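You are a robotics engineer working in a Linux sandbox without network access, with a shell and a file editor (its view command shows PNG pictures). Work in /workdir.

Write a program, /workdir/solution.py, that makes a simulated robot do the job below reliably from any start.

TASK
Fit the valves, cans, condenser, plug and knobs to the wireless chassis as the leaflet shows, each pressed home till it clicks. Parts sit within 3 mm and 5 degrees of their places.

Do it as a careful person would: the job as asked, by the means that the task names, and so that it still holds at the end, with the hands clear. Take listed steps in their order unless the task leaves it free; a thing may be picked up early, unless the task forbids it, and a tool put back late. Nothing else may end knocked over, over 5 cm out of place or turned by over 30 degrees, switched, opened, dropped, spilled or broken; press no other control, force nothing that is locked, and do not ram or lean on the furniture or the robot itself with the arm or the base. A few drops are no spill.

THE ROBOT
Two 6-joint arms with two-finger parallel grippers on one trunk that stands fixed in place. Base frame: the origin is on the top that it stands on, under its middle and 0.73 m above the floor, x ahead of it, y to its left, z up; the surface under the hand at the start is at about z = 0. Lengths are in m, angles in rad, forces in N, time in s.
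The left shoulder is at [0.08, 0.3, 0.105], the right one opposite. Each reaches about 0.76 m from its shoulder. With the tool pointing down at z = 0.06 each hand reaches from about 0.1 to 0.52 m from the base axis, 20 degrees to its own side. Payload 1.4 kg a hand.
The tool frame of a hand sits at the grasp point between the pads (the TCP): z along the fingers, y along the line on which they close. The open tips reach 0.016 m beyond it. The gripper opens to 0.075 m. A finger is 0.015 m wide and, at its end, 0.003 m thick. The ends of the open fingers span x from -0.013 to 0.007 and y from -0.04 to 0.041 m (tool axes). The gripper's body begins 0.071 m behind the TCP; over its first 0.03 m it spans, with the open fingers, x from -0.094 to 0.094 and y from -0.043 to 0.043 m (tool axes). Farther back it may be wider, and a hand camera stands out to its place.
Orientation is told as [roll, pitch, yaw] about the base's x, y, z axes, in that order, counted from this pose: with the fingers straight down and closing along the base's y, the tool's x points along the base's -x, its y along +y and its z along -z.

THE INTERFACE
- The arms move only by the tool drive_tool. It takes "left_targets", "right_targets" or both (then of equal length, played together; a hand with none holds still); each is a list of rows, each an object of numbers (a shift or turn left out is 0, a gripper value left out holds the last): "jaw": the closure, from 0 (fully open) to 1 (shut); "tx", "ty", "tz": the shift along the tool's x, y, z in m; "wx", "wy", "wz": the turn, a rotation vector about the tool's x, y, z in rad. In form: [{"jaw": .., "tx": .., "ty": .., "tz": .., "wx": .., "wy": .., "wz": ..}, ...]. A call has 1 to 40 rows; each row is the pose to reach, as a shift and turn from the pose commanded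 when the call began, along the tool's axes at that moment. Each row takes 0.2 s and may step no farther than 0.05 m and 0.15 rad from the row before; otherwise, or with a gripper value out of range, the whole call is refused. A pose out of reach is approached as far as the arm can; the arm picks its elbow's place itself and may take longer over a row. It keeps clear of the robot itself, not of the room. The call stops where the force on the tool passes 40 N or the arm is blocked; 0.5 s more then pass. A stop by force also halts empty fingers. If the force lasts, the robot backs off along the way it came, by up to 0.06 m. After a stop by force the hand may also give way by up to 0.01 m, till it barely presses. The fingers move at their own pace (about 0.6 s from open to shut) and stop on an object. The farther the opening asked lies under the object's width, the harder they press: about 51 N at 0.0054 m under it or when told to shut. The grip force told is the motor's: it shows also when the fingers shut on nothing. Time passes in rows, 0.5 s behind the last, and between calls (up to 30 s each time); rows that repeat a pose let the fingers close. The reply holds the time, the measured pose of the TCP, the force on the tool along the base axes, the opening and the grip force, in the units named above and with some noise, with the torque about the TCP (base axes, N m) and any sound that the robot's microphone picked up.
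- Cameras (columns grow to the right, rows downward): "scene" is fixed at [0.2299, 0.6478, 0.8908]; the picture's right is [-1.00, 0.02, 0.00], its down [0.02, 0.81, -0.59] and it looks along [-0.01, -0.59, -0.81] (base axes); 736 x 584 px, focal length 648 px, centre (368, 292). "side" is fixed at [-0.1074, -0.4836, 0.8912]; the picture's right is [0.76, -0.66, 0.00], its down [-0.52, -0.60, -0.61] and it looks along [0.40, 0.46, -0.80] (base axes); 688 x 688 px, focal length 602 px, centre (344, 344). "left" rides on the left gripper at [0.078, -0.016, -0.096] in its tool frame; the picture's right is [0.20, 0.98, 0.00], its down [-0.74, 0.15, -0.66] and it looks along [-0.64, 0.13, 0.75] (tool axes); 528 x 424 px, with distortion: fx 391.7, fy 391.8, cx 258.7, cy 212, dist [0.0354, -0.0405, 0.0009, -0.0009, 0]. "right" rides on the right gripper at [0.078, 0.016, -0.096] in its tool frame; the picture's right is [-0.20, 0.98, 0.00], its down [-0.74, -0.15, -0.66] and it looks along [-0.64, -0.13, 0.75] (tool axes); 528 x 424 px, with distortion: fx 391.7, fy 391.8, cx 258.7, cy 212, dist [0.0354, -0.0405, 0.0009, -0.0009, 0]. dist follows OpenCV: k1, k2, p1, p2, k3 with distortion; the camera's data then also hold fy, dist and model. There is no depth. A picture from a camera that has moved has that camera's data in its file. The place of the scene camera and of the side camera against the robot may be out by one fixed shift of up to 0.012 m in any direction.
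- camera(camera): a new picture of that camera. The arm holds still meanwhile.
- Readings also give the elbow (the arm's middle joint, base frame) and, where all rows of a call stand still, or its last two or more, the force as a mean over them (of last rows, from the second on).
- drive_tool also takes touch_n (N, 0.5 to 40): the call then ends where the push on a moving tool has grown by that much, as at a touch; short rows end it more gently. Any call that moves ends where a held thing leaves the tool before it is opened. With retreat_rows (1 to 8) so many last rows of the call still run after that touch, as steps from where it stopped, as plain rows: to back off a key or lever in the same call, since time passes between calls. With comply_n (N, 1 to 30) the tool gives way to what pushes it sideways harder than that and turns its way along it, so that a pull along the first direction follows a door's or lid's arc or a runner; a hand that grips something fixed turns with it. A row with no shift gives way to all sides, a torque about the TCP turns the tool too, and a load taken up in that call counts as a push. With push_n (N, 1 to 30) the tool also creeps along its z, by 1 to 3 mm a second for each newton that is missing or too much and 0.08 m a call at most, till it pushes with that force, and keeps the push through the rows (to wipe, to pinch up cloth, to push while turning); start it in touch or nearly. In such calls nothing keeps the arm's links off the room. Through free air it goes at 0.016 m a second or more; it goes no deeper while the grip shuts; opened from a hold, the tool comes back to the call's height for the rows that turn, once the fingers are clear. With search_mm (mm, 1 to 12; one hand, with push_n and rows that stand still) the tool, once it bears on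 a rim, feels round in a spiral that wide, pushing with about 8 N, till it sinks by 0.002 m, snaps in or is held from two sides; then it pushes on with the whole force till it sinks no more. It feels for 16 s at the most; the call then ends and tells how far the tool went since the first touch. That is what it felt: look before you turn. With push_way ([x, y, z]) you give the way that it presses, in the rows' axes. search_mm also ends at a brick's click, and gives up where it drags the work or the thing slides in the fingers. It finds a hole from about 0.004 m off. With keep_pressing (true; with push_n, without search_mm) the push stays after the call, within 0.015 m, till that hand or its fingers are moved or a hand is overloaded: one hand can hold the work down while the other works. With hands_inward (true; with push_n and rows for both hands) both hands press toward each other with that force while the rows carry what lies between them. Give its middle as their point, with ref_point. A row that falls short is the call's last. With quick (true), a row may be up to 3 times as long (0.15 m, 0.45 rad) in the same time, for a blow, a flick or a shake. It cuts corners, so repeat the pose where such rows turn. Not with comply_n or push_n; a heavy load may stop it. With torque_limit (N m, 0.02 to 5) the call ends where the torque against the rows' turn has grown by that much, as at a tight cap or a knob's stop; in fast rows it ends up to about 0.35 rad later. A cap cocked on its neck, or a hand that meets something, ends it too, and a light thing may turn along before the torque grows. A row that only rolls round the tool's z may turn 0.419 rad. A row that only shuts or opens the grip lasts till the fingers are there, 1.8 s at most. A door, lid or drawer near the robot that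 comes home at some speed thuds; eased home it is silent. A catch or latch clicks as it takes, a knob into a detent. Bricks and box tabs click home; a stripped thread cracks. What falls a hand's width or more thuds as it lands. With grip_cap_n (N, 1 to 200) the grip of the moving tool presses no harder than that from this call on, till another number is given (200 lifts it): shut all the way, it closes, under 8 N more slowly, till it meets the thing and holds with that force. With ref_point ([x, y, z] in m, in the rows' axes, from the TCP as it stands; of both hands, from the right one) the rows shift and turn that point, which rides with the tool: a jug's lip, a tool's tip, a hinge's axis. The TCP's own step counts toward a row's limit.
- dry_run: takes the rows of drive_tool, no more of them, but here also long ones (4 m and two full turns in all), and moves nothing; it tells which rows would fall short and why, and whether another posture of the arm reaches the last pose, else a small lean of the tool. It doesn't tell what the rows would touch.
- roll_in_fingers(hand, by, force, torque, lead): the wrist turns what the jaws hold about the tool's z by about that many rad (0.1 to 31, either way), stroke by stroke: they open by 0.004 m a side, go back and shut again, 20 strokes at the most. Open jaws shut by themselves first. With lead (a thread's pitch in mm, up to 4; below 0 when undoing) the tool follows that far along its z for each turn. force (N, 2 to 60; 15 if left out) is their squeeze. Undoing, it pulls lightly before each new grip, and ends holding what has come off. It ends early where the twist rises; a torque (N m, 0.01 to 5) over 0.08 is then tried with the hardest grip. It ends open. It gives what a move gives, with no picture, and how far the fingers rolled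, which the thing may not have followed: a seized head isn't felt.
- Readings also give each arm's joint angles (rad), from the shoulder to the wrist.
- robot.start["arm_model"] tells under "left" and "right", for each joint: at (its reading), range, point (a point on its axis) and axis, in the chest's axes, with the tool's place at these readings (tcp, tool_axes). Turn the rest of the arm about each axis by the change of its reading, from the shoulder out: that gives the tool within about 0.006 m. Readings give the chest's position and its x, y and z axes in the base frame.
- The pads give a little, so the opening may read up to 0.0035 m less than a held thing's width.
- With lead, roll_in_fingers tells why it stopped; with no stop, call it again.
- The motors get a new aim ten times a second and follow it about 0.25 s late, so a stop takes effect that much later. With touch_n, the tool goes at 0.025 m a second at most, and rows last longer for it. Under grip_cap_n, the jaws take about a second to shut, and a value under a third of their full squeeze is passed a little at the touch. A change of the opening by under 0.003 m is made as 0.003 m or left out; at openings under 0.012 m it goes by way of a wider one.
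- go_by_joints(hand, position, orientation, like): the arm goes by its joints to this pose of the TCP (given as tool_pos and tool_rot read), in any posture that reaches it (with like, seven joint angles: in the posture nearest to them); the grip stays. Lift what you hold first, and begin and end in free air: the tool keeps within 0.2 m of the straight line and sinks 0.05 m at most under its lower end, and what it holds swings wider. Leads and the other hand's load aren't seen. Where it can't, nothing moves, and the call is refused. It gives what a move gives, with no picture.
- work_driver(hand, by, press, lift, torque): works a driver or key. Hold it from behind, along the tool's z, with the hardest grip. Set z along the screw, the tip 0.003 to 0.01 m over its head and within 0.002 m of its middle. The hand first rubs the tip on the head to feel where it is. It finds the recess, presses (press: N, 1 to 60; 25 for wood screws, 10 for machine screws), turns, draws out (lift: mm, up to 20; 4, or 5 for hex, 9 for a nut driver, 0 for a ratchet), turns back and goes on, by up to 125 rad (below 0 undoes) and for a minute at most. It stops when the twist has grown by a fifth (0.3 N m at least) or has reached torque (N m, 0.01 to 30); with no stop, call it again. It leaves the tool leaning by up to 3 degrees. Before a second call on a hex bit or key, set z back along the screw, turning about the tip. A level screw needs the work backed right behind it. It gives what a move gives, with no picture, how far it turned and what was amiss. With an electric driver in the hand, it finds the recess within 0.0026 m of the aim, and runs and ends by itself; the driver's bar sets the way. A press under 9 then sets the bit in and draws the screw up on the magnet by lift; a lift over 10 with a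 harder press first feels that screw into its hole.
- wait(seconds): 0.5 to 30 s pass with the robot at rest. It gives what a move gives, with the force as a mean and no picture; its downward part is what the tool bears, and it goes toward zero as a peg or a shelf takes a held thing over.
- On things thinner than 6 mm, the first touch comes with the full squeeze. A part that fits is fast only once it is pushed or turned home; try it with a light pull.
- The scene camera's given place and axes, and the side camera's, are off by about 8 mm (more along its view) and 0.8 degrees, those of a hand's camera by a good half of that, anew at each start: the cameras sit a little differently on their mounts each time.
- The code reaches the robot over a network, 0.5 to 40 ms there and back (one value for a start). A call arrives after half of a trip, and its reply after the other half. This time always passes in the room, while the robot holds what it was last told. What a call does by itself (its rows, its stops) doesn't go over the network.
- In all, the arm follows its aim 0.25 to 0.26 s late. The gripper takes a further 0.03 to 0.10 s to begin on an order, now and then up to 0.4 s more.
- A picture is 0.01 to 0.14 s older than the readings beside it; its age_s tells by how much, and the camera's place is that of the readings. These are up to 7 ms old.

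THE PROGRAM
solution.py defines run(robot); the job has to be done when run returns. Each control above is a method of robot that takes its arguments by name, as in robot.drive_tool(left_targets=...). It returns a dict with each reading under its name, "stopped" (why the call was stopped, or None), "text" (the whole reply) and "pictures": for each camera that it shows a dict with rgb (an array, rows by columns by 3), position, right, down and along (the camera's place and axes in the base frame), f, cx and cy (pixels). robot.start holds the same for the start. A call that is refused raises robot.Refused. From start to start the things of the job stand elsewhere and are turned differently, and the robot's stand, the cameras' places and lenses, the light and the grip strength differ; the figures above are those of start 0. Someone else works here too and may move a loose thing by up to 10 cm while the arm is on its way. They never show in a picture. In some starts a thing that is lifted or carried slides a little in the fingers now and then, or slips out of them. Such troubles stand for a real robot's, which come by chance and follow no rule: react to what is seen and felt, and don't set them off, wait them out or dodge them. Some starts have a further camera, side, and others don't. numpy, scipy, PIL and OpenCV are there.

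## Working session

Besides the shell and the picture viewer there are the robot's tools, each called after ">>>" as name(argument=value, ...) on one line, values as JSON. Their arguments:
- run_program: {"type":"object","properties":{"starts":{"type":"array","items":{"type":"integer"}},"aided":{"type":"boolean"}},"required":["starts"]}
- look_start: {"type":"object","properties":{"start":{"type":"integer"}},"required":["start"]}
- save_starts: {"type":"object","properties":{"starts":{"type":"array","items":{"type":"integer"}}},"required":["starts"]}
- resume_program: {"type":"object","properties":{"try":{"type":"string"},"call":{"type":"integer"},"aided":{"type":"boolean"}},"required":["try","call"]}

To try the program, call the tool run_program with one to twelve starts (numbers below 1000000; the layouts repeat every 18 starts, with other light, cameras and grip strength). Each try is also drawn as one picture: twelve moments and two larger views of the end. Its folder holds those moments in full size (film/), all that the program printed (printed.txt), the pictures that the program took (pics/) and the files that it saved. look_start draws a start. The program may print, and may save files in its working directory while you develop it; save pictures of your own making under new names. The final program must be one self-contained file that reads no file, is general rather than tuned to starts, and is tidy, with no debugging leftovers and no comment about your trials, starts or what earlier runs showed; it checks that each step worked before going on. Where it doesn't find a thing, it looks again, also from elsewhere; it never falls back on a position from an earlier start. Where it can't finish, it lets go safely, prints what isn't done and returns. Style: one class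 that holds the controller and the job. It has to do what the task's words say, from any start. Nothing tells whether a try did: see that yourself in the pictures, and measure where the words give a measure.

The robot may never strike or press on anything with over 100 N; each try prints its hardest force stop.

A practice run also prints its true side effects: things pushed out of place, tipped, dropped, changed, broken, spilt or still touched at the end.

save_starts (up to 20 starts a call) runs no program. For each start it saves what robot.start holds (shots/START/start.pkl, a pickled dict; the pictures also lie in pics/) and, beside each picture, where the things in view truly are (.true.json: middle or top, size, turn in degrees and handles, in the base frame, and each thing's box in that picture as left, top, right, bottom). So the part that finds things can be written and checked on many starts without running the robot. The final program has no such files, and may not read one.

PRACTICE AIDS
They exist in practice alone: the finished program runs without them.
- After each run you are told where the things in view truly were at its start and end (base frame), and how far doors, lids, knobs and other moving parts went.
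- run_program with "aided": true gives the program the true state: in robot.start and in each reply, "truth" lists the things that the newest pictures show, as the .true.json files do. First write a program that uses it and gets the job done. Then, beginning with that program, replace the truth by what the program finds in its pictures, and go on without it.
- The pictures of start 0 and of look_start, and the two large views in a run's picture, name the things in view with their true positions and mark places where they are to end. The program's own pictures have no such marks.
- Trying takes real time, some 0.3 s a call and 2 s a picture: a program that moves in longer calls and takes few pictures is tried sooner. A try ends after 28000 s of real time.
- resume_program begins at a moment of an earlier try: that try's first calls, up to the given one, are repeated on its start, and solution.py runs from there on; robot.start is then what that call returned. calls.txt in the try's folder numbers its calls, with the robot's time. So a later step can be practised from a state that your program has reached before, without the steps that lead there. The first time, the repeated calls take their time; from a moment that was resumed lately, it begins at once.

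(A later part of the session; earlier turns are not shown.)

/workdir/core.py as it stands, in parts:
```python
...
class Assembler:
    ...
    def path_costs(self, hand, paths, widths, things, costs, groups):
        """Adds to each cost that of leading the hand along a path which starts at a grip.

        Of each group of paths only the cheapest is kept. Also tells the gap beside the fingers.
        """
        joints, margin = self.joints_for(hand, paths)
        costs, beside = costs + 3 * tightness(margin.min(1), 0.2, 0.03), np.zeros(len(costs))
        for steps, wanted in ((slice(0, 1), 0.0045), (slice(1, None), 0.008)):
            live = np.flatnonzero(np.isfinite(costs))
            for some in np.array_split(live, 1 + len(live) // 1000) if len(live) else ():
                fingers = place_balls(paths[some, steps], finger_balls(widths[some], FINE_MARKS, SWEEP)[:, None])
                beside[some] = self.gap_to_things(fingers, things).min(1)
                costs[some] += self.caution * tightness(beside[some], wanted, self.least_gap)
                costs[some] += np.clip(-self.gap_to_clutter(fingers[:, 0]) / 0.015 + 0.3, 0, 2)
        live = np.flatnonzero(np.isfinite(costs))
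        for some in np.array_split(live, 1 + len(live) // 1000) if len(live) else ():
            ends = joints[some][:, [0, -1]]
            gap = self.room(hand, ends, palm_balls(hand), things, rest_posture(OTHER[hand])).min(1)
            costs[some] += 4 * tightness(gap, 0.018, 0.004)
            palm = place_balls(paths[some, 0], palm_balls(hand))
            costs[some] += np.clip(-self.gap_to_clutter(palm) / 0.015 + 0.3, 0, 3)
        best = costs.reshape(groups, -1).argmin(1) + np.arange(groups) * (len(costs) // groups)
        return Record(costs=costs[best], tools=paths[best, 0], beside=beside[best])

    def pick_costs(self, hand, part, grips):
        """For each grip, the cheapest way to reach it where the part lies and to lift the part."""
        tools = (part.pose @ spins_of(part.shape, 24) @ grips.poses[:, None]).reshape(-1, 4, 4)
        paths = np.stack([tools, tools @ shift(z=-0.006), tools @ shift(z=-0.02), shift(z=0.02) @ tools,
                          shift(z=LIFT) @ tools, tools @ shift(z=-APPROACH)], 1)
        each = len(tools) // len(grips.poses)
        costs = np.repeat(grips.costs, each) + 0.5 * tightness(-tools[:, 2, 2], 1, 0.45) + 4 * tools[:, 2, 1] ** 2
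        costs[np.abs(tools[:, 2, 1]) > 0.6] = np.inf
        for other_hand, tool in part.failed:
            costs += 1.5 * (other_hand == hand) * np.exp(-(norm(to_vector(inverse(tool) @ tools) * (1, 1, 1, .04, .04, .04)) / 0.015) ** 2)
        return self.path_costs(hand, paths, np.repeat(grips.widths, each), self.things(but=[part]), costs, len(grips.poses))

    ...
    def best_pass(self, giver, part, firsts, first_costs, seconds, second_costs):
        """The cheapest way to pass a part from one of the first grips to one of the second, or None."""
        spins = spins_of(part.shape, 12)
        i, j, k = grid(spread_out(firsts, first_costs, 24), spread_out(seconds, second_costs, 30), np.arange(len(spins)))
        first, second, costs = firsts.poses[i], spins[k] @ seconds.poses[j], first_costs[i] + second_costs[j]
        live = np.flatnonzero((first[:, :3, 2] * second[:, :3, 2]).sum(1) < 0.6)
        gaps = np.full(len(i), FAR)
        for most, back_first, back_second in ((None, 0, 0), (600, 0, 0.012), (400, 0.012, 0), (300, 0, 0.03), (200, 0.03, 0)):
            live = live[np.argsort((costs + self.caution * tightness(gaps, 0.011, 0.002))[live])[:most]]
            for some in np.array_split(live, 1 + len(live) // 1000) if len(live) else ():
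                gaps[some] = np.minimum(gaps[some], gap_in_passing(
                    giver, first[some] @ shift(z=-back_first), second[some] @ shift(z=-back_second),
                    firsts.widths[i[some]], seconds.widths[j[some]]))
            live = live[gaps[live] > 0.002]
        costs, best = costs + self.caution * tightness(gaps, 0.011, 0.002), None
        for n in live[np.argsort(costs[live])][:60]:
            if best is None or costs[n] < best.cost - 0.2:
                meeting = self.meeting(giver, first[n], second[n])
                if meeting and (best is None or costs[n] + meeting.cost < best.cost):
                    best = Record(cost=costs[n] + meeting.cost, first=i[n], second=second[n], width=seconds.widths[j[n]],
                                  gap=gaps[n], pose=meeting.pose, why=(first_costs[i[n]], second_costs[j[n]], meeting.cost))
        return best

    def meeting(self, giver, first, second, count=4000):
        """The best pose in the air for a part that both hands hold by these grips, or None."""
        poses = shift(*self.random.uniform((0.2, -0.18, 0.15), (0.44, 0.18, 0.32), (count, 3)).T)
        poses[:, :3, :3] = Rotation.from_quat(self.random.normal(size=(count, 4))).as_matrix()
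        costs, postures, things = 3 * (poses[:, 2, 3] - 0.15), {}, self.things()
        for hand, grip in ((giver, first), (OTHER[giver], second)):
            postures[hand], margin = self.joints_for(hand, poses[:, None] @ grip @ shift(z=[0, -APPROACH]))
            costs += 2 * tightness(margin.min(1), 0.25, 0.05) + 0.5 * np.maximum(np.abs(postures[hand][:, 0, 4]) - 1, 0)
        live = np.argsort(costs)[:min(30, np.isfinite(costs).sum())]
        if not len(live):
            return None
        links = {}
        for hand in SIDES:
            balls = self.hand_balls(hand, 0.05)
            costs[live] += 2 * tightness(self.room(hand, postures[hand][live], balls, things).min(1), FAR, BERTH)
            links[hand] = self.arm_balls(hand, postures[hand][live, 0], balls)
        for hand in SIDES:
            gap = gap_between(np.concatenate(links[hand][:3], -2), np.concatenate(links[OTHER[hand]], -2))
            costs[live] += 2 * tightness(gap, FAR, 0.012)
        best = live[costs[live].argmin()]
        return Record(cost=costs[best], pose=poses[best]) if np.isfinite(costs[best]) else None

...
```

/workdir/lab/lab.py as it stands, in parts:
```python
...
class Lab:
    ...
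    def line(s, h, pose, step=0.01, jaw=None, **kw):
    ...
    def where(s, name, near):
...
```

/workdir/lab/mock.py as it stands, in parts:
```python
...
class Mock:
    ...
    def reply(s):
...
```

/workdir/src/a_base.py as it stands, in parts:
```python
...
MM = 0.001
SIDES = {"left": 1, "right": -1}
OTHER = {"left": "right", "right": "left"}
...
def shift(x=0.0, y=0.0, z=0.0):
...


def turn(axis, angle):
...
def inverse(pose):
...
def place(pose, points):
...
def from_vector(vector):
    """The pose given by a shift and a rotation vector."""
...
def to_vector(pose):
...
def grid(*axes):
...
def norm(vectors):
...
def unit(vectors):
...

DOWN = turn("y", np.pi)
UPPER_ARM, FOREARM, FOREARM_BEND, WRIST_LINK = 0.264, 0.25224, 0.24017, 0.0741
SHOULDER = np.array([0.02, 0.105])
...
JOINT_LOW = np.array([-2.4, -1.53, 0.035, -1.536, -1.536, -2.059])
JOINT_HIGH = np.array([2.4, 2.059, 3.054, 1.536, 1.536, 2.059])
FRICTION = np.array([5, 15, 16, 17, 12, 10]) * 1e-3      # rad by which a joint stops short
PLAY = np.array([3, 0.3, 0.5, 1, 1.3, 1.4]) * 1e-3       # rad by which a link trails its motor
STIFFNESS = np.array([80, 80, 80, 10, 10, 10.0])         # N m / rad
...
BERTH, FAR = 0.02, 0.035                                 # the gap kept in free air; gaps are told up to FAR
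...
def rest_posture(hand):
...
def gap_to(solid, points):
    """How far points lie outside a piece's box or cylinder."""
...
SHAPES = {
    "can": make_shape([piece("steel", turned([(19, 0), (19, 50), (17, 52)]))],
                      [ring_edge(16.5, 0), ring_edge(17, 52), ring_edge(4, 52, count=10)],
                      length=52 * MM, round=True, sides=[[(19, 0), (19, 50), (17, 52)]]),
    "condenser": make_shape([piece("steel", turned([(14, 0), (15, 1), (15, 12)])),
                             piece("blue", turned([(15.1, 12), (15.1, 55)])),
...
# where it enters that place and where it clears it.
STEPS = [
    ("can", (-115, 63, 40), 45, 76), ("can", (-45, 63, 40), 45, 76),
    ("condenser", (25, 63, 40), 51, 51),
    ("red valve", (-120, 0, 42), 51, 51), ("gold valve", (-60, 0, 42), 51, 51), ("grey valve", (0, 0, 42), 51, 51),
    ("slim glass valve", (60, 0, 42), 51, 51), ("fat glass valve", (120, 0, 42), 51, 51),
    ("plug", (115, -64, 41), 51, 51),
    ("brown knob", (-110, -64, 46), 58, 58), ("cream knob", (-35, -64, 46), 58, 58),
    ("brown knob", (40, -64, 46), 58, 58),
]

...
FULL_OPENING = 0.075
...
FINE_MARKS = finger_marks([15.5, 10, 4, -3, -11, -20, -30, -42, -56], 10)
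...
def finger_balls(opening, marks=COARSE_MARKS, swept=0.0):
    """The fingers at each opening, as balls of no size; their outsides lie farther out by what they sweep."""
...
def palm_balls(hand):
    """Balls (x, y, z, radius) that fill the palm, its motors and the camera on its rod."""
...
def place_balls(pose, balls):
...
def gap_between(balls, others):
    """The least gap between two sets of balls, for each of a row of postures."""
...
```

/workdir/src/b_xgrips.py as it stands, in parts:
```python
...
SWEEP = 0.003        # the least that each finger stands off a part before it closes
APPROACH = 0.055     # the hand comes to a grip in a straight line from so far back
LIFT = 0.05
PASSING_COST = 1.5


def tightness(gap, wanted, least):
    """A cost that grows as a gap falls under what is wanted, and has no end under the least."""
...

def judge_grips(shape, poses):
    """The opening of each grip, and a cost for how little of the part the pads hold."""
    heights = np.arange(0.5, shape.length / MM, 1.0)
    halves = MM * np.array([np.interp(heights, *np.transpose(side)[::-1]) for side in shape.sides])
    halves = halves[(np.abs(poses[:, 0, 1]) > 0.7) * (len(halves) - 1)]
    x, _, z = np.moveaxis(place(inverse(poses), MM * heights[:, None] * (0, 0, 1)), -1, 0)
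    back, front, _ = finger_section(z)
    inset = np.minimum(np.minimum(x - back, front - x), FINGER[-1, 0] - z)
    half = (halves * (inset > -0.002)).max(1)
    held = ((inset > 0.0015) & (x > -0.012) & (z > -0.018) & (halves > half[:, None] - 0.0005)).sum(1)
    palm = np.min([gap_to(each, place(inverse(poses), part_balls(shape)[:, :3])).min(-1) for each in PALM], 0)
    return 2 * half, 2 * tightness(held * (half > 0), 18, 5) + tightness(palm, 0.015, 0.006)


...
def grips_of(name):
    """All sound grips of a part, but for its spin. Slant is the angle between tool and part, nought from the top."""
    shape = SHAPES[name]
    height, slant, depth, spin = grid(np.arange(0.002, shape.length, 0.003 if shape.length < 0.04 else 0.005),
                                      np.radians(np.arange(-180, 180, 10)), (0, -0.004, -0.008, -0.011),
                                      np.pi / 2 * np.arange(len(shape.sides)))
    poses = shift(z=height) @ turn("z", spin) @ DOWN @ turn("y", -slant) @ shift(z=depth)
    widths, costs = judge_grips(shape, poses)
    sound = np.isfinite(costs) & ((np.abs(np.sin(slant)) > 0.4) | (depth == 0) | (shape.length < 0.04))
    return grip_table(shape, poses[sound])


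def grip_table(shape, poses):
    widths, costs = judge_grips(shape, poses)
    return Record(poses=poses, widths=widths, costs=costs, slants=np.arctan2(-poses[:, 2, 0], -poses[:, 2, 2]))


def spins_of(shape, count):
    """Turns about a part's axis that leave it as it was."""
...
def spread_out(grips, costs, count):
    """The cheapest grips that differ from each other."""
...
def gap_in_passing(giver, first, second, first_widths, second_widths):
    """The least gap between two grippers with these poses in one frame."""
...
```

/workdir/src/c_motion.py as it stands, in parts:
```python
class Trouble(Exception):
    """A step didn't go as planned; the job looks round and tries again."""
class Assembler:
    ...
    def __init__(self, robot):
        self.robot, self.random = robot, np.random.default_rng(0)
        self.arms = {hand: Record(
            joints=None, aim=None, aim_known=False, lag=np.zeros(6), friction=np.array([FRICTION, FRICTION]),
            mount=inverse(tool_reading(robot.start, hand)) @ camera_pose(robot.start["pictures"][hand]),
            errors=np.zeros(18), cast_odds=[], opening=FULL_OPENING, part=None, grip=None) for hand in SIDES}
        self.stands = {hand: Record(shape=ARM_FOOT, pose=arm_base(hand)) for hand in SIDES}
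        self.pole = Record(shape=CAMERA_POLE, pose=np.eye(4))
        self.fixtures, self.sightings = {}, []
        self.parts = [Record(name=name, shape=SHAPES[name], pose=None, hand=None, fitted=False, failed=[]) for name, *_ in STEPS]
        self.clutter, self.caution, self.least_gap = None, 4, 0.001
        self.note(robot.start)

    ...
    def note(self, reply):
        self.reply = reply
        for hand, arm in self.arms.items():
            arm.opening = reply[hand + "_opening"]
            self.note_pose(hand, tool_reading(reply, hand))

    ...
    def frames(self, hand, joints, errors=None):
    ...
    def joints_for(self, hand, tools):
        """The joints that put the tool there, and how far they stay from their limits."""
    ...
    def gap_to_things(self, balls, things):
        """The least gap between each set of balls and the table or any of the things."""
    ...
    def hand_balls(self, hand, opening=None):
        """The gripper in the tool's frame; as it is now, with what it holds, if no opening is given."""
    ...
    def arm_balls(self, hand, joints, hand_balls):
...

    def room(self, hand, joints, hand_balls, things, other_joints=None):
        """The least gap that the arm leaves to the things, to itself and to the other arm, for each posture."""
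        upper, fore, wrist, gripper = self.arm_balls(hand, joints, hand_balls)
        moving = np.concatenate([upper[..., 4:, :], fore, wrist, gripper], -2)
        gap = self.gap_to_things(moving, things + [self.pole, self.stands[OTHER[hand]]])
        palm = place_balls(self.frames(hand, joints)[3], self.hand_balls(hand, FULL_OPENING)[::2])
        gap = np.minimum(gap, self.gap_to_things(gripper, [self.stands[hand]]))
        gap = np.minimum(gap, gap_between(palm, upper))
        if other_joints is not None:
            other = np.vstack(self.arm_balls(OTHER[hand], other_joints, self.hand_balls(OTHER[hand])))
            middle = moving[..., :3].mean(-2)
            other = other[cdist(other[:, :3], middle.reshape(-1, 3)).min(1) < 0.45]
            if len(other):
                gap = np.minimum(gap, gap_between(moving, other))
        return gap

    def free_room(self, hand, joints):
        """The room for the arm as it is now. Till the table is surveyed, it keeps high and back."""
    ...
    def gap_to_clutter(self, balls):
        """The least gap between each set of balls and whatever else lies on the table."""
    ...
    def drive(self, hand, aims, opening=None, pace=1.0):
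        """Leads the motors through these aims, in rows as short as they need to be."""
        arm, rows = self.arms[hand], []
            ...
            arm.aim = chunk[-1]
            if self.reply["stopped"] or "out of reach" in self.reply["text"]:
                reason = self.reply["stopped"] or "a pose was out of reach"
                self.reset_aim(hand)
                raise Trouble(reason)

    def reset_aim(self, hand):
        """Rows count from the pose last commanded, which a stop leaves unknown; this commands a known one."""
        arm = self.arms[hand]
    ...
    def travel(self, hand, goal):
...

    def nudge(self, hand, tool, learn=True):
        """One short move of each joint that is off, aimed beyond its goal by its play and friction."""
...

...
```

View /workdir/tmp/m.png

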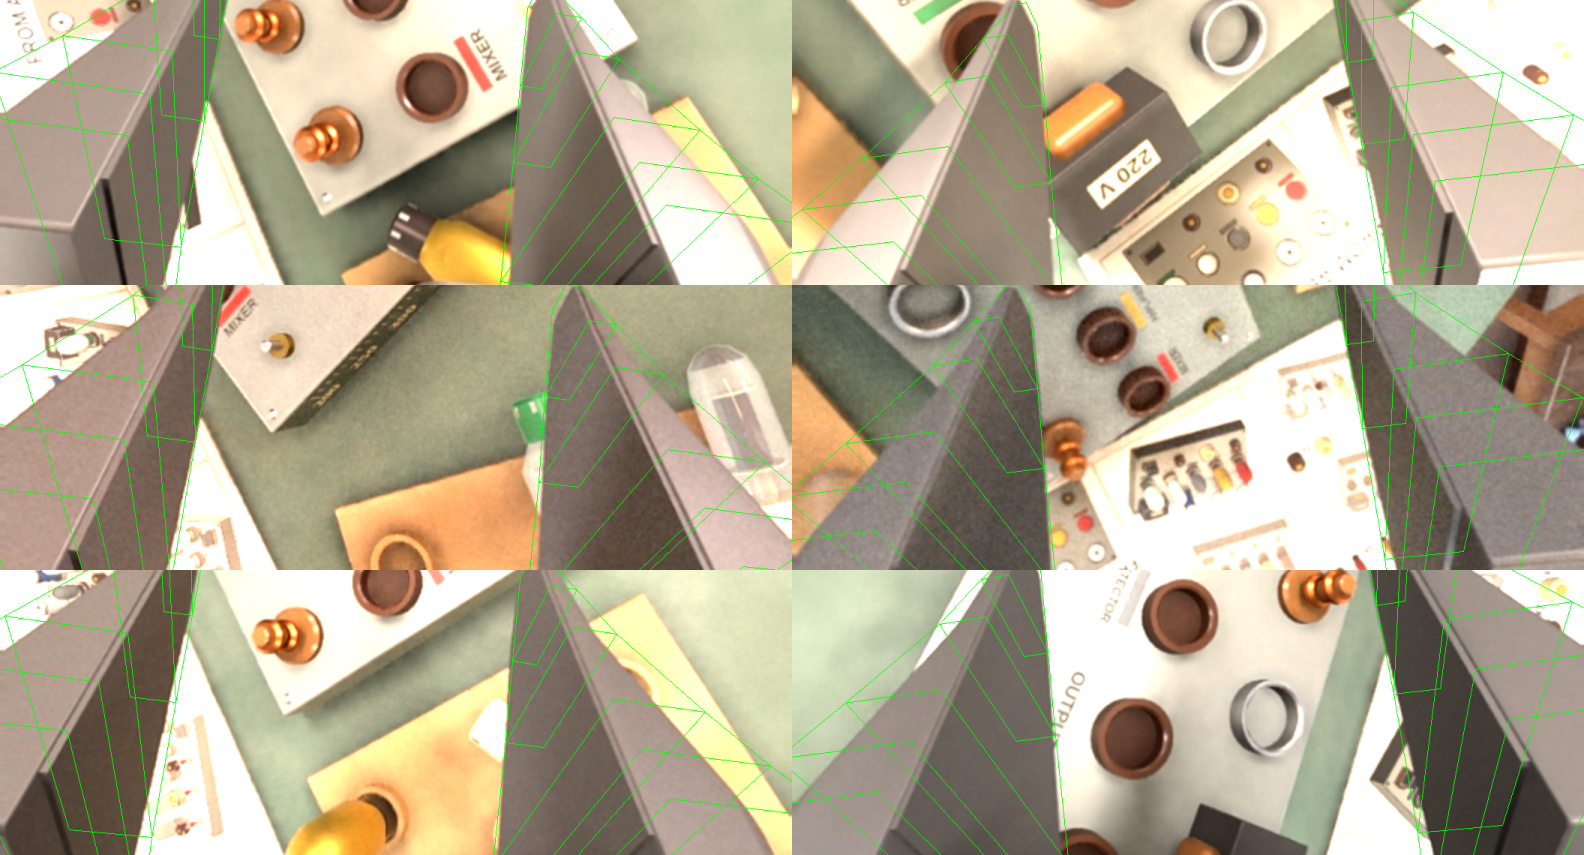

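```bash
cd /workdir; cp -r src tmp/src_v0; python3 - <<'E'
import re
def sub(path, old, new, count=1):
    s=open(path).read(); assert old in s, (path, old); open(path,'w').write(s.replace(old,new,count))
A='src/a_base.py'
s=open(A).read()
s=re.sub(r'def jacobian\(joints\):.*?\n\n\n','',s,flags=re.S)
s=s.replace('''STEPS = [
    ("can", (-115, 63, 40), 45, 76), ("can", (-45, 63, 40), 45, 76),''','''STEPS = [Record(name=name, seat=shift(*MM * np.array(seat)), entry=MM * (entry - seat[2]), clear=MM * (clear - seat[2]))
         for name, seat, entry, clear in (
    ("can", (-115, 63, 40), 45, 76), ("can", (-45, 63, 40), 45, 76),''')
s=s.replace('''    ("brown knob", (40, -64, 46), 58, 58),
]''','''    ("brown knob", (40, -64, 46), 58, 58))]''')
s=s.replace('''DOWN = turn("y", np.pi)
''','''DOWN, UP = turn("y", np.pi), np.array([0, 0, 1.0])
''')
open(A,'w').write(s)

G='src/b_xgrips.py'
sub(G,'''PASSING_COST = 1.5
''','''PASSING_COST, ASIDE_COST = 1.5, 6
PRESSES = (12, 16, 19, 22, 25, 28, 31)   # N
''')
sub(G,'''    return 2 * half, 2 * tightness(held * (half > 0), 18, 5) + tightness(palm, 0.015, 0.006)
''','''    lengthwise = np.abs(poses[:, 2, 1]) > 0.7
    return (np.where(lengthwise, shape.length, 2 * half),
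            np.where(lengthwise, 1.5, 2 * tightness(held * (half > 0), 18, 5)) + tightness(palm, 0.015, 0.006))
''')
sub(G,'''    widths, costs = judge_grips(shape, poses)
    sound = np.isfinite(costs) & ((np.abs(np.sin(slant)) > 0.4) | (depth == 0) | (shape.length < 0.04))
    return grip_table(shape, poses[sound])
''','''    sound = np.isfinite(judge_grips(shape, poses)[1]) & ((np.abs(np.sin(slant)) > 0.4) | (depth == 0) | (shape.length < 0.04))
    side, depth = grid((-1, 1), (0, -0.005, -0.01) if shape.round and shape.length < 0.065 else [])
    by_the_ends = shift(z=shape.length / 2) @ turn("x", side * np.pi / 2) @ shift(z=depth)
    return grip_table(shape, np.vstack([poses[sound], by_the_ends]))
''')
sub(G,'''    return Record(poses=poses, widths=widths, costs=costs, slants=np.arctan2(-poses[:, 2, 0], -poses[:, 2, 2]))
''','''    slants = np.where(np.abs(poses[:, 2, 1]) > 0.7, np.pi, np.arctan2(-poses[:, 2, 0], -poses[:, 2, 2]))
    return Record(poses=poses, widths=widths, costs=costs, slants=slants)
''')

M='src/c_motion.py'
sub(M,'''        self.parts = [Record(name=name, shape=SHAPES[name], pose=None, hand=None, fitted=False, failed=[]) for name, *_ in STEPS]
        self.clutter, self.caution, self.least_gap = None, 4, 0.001
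''','''        self.parts = [Record(name=step.name, shape=SHAPES[step.name], pose=None, last_seen=None, hand=None, step=None,
                             votes=0.0, failed=[]) for step in STEPS]
        self.clutter, self.clicks = None, 0
''')
sub(M,'''        self.reply = reply
''','''        self.reply = reply
        self.clicks += any(sound in str(reply.get("heard")) for sound in ("snap", "click"))
''')
sub(M,'''        upper, fore, wrist, gripper = self.arm_balls(hand, joints, hand_balls)
        moving = np.concatenate([upper[..., 4:, :], fore, wrist, gripper], -2)
        gap = self.gap_to_things(moving, things + [self.pole, self.stands[OTHER[hand]]])
        palm = place_balls(self.frames(hand, joints)[3], self.hand_balls(hand, FULL_OPENING)[::2])
        gap = np.minimum(gap, self.gap_to_things(gripper, [self.stands[hand]]))
        gap = np.minimum(gap, gap_between(palm, upper))
''','''        upper, fore, wrist, gripper = self.arm_balls(hand, joints, hand_balls)
        moving = np.concatenate([upper[..., 4:, :], fore, wrist, gripper], -2)
        gap = self.gap_to_things(moving, things + [self.pole, self.stands[OTHER[hand]]])
        gap = np.min([gap, self.gap_to_things(gripper, [self.stands[hand]]), self.own_room(hand, joints)], 0)
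''')
sub(M,'''    def room(self, hand''','''    def own_room(self, hand, joints):
        """The gap between the gripper and the robot's body, less what the robot keeps free by itself."""
        upper, *_, gripper = self.arm_balls(hand, joints, self.hand_balls(hand, FULL_OPENING)[::2])
        gaps = [(gap_to(each, place(inverse(body.pose), gripper[..., :3])) - gripper[..., 3]).min(-1)
                for body in (self.stands[hand], self.pole) for each in body.shape.pieces]
        return np.min([gap_between(gripper, upper), *gaps], 0) - 0.012

    def room(self, hand''')
s=open(M).read()
s=s[:s.index('    def nudge(')]+'''    def way_out(self, hand, tool, ways):
        """The nearest pose in free air that lies along one of these straight ways from a pose of the tool."""
        lengths = np.arange(0, 0.125, 0.01)
        tools = shift(*np.moveaxis(unit(np.array(ways))[:, None] * lengths[:, None], -1, 0)) @ tool
        joints, margin = self.joints_for(hand, tools)
        room = self.free_room(hand, joints)
        worth = np.minimum(room, BERTH + 0.004) + 2 * np.minimum.accumulate(np.minimum(room, BERTH), 1) - 0.01 * lengths
        worth[:, 1:][np.minimum.accumulate(margin[:, 1:], 1) < 0.03] = -np.inf
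        return tools.reshape(-1, 4, 4)[worth.argmax()]

    def approach(self, hand, tool, ways):
        """Travels to free air near a pose, then comes in along one of these ways out."""
        self.travel(hand, self.joints_for(hand, self.way_out(hand, tool, ways))[0])
        self.slide(hand, tool)

    def back_out(self, hand):
        """Draws the hand out into free air, upward if it holds a part."""
        tool = self.tool(hand)
        if self.arms[hand].part:
            self.slide(hand, self.way_out(hand, tool, [UP]))
            tool = self.tool(hand)
        self.slide(hand, self.way_out(hand, tool, [UP, UP - tool[:3, 2], -tool[:3, 2]]))

    def park(self, hand):
        if np.abs(self.arms[hand].joints - rest_posture(hand)).max() > 0.06:
            self.travel(hand, rest_posture(hand))

    def press_lead(self, hand, joints, grips):
        """How far beyond these joints the motors must aim, for each newton that presses a part down on its foot."""
        tools = self.frames(hand, joints[..., None, :] + 1e-5 * np.eye(7, 6, -1))[3]
        heights = (tools @ inverse(grips)[..., None, :, :])[..., 2, 3]
        return (heights[..., :1] - heights[..., 1:]) / 1e-5 / STIFFNESS

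    def nudge(self, hand, tool, force=0.0, learn=False):
        """One short move of each joint that is off, aimed beyond its goal by its play and friction."""
        arm, each = self.arms[hand], np.arange(6)
        miss = self.joints_for(hand, tool)[0] - arm.joints - arm.lag
        off, way, side = np.abs(miss) > 0.0018, np.sign(miss), (miss > 0).astype(int)
        goal = arm.joints + arm.lag + miss + way * PLAY
        aim = np.where(off, goal + way * arm.friction[side, each], arm.joints + (arm.friction[1] - arm.friction[0]) / 2)
        if force:
            aim += force * self.press_lead(hand, arm.joints, arm.grip)
        self.drive(hand, [(arm.aim + aim) / 2, aim, aim], pace=0.4)
        if learn:
            short = 0.6 * off * np.clip(way * (goal - arm.joints), -0.008, 0.004)
            arm.friction[side, each] = np.clip(arm.friction[side, each] + short, 0.1 * FRICTION, 2.2 * FRICTION)

    def settle(self, hand, tool, within=0.001, tries=4, point=np.eye(4), learn=True):
        """Brings the tool to a near pose, till a point that rides with it is close enough."""
        for _ in range(tries):
            miss = to_vector(inverse(tool @ point) @ self.tool(hand) @ point)
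            if norm(miss[:3]) < within and norm(miss[3:]) < 15 * within:
                return
            self.nudge(hand, tool, learn=learn)

    def slide(self, hand, tool, step=0.008):
        """Moves the tool along a straight line."""
        arm, start = self.arms[hand], self.tool(hand)
        way = to_vector(inverse(start) @ tool)
        length = max(norm(way[:3]), 0.15 * norm(way[3:]))
        if length < 0.003:
            return
        joints, margin = self.joints_for(hand, start @ from_vector(np.linspace(0, 1, 2 + int(length / step))[:, None] * way))
        if margin[1:].min() < min(margin[0], 0) - 0.005:
            raise Trouble("a straight move leaves the arm's reach")
        rate = np.clip(np.diff(joints, axis=0) / 0.0007, -1, 1)
        lead = rate * (np.where(rate > 0, arm.friction[1], arm.friction[0]) + PLAY)
        aims = [joints[0] + lead[0], *(joints[1:] + lead), joints[-1] + lead[-1]]
        self.drive(hand, np.clip(aims, JOINT_LOW - 0.03, JOINT_HIGH + 0.03))

    def set_jaws(self, hand, opening):
        self.drive(hand, [self.arms[hand].aim] * 4, opening)
'''
s=s.replace('''            if self.reply["stopped"] or "out of reach" in self.reply["text"]:
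                reason = self.reply["stopped"] or "a pose was out of reach"
                self.reset_aim(hand)
                raise Trouble(reason)
''','''            if self.reply["stopped"] or "out of reach" in self.reply["text"]:
                reason = self.reply["stopped"] or "a pose was out of reach"
                self.reset_aim(hand)
                raise Trouble(reason)
            if arm.part and arm.opening < 0.004:
                raise Trouble(f"the {arm.part.name} slipped out")
''')
open(M,'w').write(s)
E
cat > src/e_plan.py <<'E'

    # ---- Planning: how to take a part, to pass it on and to put it in ----

    def path_costs(self, hand, paths, widths, things, costs, groups):
        """Adds to each cost that of leading the hand along a path which starts at a grip.

        Of each group of paths only the cheapest is kept.
        """
        joints, margin = self.joints_for(hand, paths)
        costs = costs + 3 * tightness(margin.min(1), 0.2, 0.03)
        for steps, wanted in ((slice(0, 1), 0.0045), (slice(1, None), 0.008)):
            for some in batches(np.isfinite(costs)):
                fingers = place_balls(paths[some, steps], finger_balls(widths[some], FINE_MARKS, SWEEP)[:, None])
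                costs[some] += 4 * tightness(self.gap_to_things(fingers, things).min(1), wanted, -SWEEP)
                costs[some] += np.clip(0.3 - self.gap_to_clutter(fingers[:, 0]) / 0.015, 0, 2)
        for some in batches(np.isfinite(costs)):
            gap = self.room(hand, joints[some][:, [0, -1]], palm_balls(hand), things, rest_posture(OTHER[hand]))
            costs[some] += 4 * tightness(gap.min(1), 0.018, 0.004)
            costs[some] += np.clip(0.3 - self.gap_to_clutter(place_balls(paths[some, 0], palm_balls(hand))) / 0.015, 0, 3)
        best = costs.reshape(groups, -1).argmin(1) + np.arange(groups) * (len(costs) // groups)
        return Record(costs=costs[best], tools=paths[best, 0], index=best)

    def pick_costs(self, hand, part, grips, but=()):
        """For each grip, the cheapest way to reach it where the part lies and to lift the part."""
        tools = (part.pose @ spins_of(part.shape, 24) @ grips.poses[:, None]).reshape(-1, 4, 4)
        paths = np.stack([tools, tools @ shift(z=-0.006), tools @ shift(z=-0.02), shift(z=0.02) @ tools,
                          shift(z=LIFT) @ tools, tools @ shift(z=-APPROACH)], 1)
        each = len(tools) // len(grips.poses)
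        costs = np.repeat(grips.costs, each) + 0.5 * tightness(-tools[:, 2, 2], 1, 0.45) + 4 * tools[:, 2, 1] ** 2
        costs[np.abs(tools[:, 2, 1]) > 0.6] = np.inf
        for failed_hand, tool in part.failed:
            apart = norm(to_vector(inverse(tool) @ tools) * np.repeat((1, 0.04), 3))
            costs += 1.5 * (failed_hand == hand) * np.exp(-(apart / 0.015) ** 2)
        return self.path_costs(hand, paths, np.repeat(grips.widths, each), self.things(but=[part, *but]), costs,
                               len(grips.poses))

    def put_costs(self, hand, part, grips, step):
        """For each grip, the cheapest way to lower the part to its seat in view, to press it home and to leave it."""
        chassis, spins = self.fixtures["chassis"], spins_of(part.shape, 24)
        tools = (chassis.pose @ step.seat @ spins @ grips.poses[:, None]).reshape(-1, 4, 4)
        held = np.repeat(grips.poses, len(spins), 0)
        top = np.maximum(step.clear + 0.01, part.shape.length + 0.022 - held[:, 2, 3])
        paths = shift(z=np.c_[0 * top, 0 * top + 0.006, top / 2, top]) @ tools[:, None]
        costs = grips.costs + tightness(grips.slants + 0.8, 0.8, 0) + 1.5 * tightness(1.25 - grips.slants, 0.75, 0)
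        costs = np.repeat(costs, len(spins))
        joints, margin = self.joints_for(hand, tools)
        costs[margin < 0.03] = np.inf
        for some in batches(np.isfinite(costs)):
            seen = place(inverse(tools[some] @ self.arms[hand].mount) @ chassis.pose, chassis.shape.edges[::8, :3])
            seen = (np.abs(seen[..., 0]) < 0.62 * seen[..., 2]) & (np.abs(seen[..., 1] / seen[..., 2] + 0.22) < 0.28)
            lead = max(PRESSES) * self.press_lead(hand, joints[some], held[some])
            aims = joints[some] + lead
            costs[some] += 2 * tightness(seen.mean(1), 0.2, 0) + 3 * tightness(0.42 - np.abs(lead).max(1), 0.22, 0)
            costs[some] += 3 * tightness(self.own_room(hand, aims), 0.02, 0)
            costs[some] += tightness(np.minimum(aims - JOINT_LOW, JOINT_HIGH - aims).min(1), 0.05, 0.02)
        return self.path_costs(hand, paths, np.repeat(grips.widths, len(spins)), self.things(but=[part]), costs,
                               len(grips.poses))

    def best_pass(self, giver, part, firsts, first_costs, seconds, second_costs):
        """The cheapest way to pass a part from one of the first grips to one of the second, or None."""
        spins = spins_of(part.shape, 12)
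        i, j, k = grid(spread_out(firsts, first_costs, 24), spread_out(seconds, second_costs, 30), np.arange(len(spins)))
        first, second, costs = firsts.poses[i], spins[k] @ seconds.poses[j], first_costs[i] + second_costs[j]
        gaps, best = np.full(len(i), FAR), None
        totals = np.where((first[:, :3, 2] * second[:, :3, 2]).sum(1) < 0.6, costs, np.inf)
        for most, back_first, back_second in ((len(i), 0, 0), (600, 0, 0.012), (400, 0.012, 0), (300, 0, 0.03), (200, 0.03, 0)):
            totals[np.argsort(totals)[most:]] = np.inf
            for some in batches(np.isfinite(totals)):
                gaps[some] = np.minimum(gaps[some], gap_in_passing(
                    giver, first[some] @ shift(z=-back_first), second[some] @ shift(z=-back_second),
                    firsts.widths[i[some]], seconds.widths[j[some]]))
                totals[some] = costs[some] + 4 * tightness(gaps[some], 0.011, 0.001)
        for n in np.argsort(totals)[:60]:
            if totals[n] < (best.cost - 0.2 if best else np.inf):
                meeting = self.meeting(giver, first[n], second[n])
                if meeting and (best is None or totals[n] + meeting.cost < best.cost):
                    best = Record(cost=totals[n] + meeting.cost, first=i[n], second=second[n], width=seconds.widths[j[n]],
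                                  pose=meeting.pose)
        return best

    def meeting(self, giver, first, second, count=4000):
        """The best pose in the air for a part that both hands hold by these grips, or None."""
        poses = shift(*self.random.uniform((0.2, -0.18, 0.15), (0.44, 0.18, 0.32), (count, 3)).T)
        poses[:, :3, :3] = Rotation.from_quat(self.random.normal(size=(count, 4))).as_matrix()
        costs, postures, things = 3 * (poses[:, 2, 3] - 0.15), {}, self.things()
        for hand, grip in ((giver, first), (OTHER[giver], second)):
            postures[hand], margin = self.joints_for(hand, poses[:, None] @ grip @ shift(z=[0, -APPROACH]))
            costs += 2 * tightness(margin.min(1), 0.25, 0.08) + 0.5 * np.maximum(np.abs(postures[hand][:, 0, 4]) - 1, 0)
        live = np.argsort(costs)[:min(30, np.isfinite(costs).sum())]
        if not len(live):
            return None
        links = {}
        for hand in SIDES:
            balls = self.hand_balls(hand, 0.05)
            costs[live] += 2 * tightness(self.room(hand, postures[hand][live], balls, things).min(1), FAR, BERTH)
            links[hand] = self.arm_balls(hand, postures[hand][live, 0], balls)
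        for hand in SIDES:
            gap = gap_between(np.concatenate(links[hand][:3], -2), np.concatenate(links[OTHER[hand]], -2))
            costs[live] += 2 * tightness(gap, FAR, 0.012)
        best = live[costs[live].argmin()]
        return Record(cost=costs[best], pose=poses[best]) if np.isfinite(costs[best]) else None

    def plan(self, part, step=None):
        """The cheapest way on for a part that lies or is held: to its seat, to the other hand, or only aside."""
        grips = grips_of(part.name)
        puts = functools.cache(lambda hand: self.put_costs(hand, part, grips, step))
        if part.hand:
            firsts = grip_table(part.shape, self.arms[part.hand].grip[None])
            firsts.costs[:] = np.minimum(firsts.costs, 2)
            picks = {part.hand: Record(costs=firsts.costs, tools=self.tool(part.hand)[None])}
        else:
            firsts, picks = grips, {hand: self.pick_costs(hand, part, grips) for hand in SIDES}
        plans = [Record(cost=pick.costs.min() + ASIDE_COST, hand=hand, first=pick.costs.argmin(), put=None, passing=None)
                 for hand, pick in picks.items()]
        hands = sorted((hand for hand in picks if step and np.isfinite(picks[hand].costs.min())),
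                       key=lambda hand: picks[hand].costs.min())
        for hand in hands:
            put = self.put_costs(hand, part, firsts, step) if part.hand else puts(hand)
            costs = picks[hand].costs + put.costs
            plans.append(Record(cost=costs.min(), hand=hand, first=costs.argmin(), put=put.tools[costs.argmin()], passing=None))
        for hand in hands:
            if picks[hand].costs.min() + PASSING_COST < min(each.cost for each in plans):
                passing = self.best_pass(hand, part, firsts, picks[hand].costs, grips, puts(OTHER[hand]).costs + PASSING_COST)
                if passing:
                    plans.append(Record(cost=passing.cost, hand=hand, first=passing.first, put=None, passing=passing))
        best = min(plans, key=lambda each: each.cost)
        best.tool, best.width = picks[best.hand].tools[best.first], firsts.widths[best.first]
        return best
E
python3 - <<'E'
p='/workdir/src/b_xgrips.py'; s=open(p).read()
s=s.replace('''def judge_grips''','''def batches(chosen):
    """The indices of the chosen ones, a thousand at a time."""
    indices = np.flatnonzero(chosen)
    return [indices[first:first + 1000] for first in range(0, len(indices), 1000)]


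def judge_grips''',1); open(p,'w').write(s)
E
```

```text
(no output)
```

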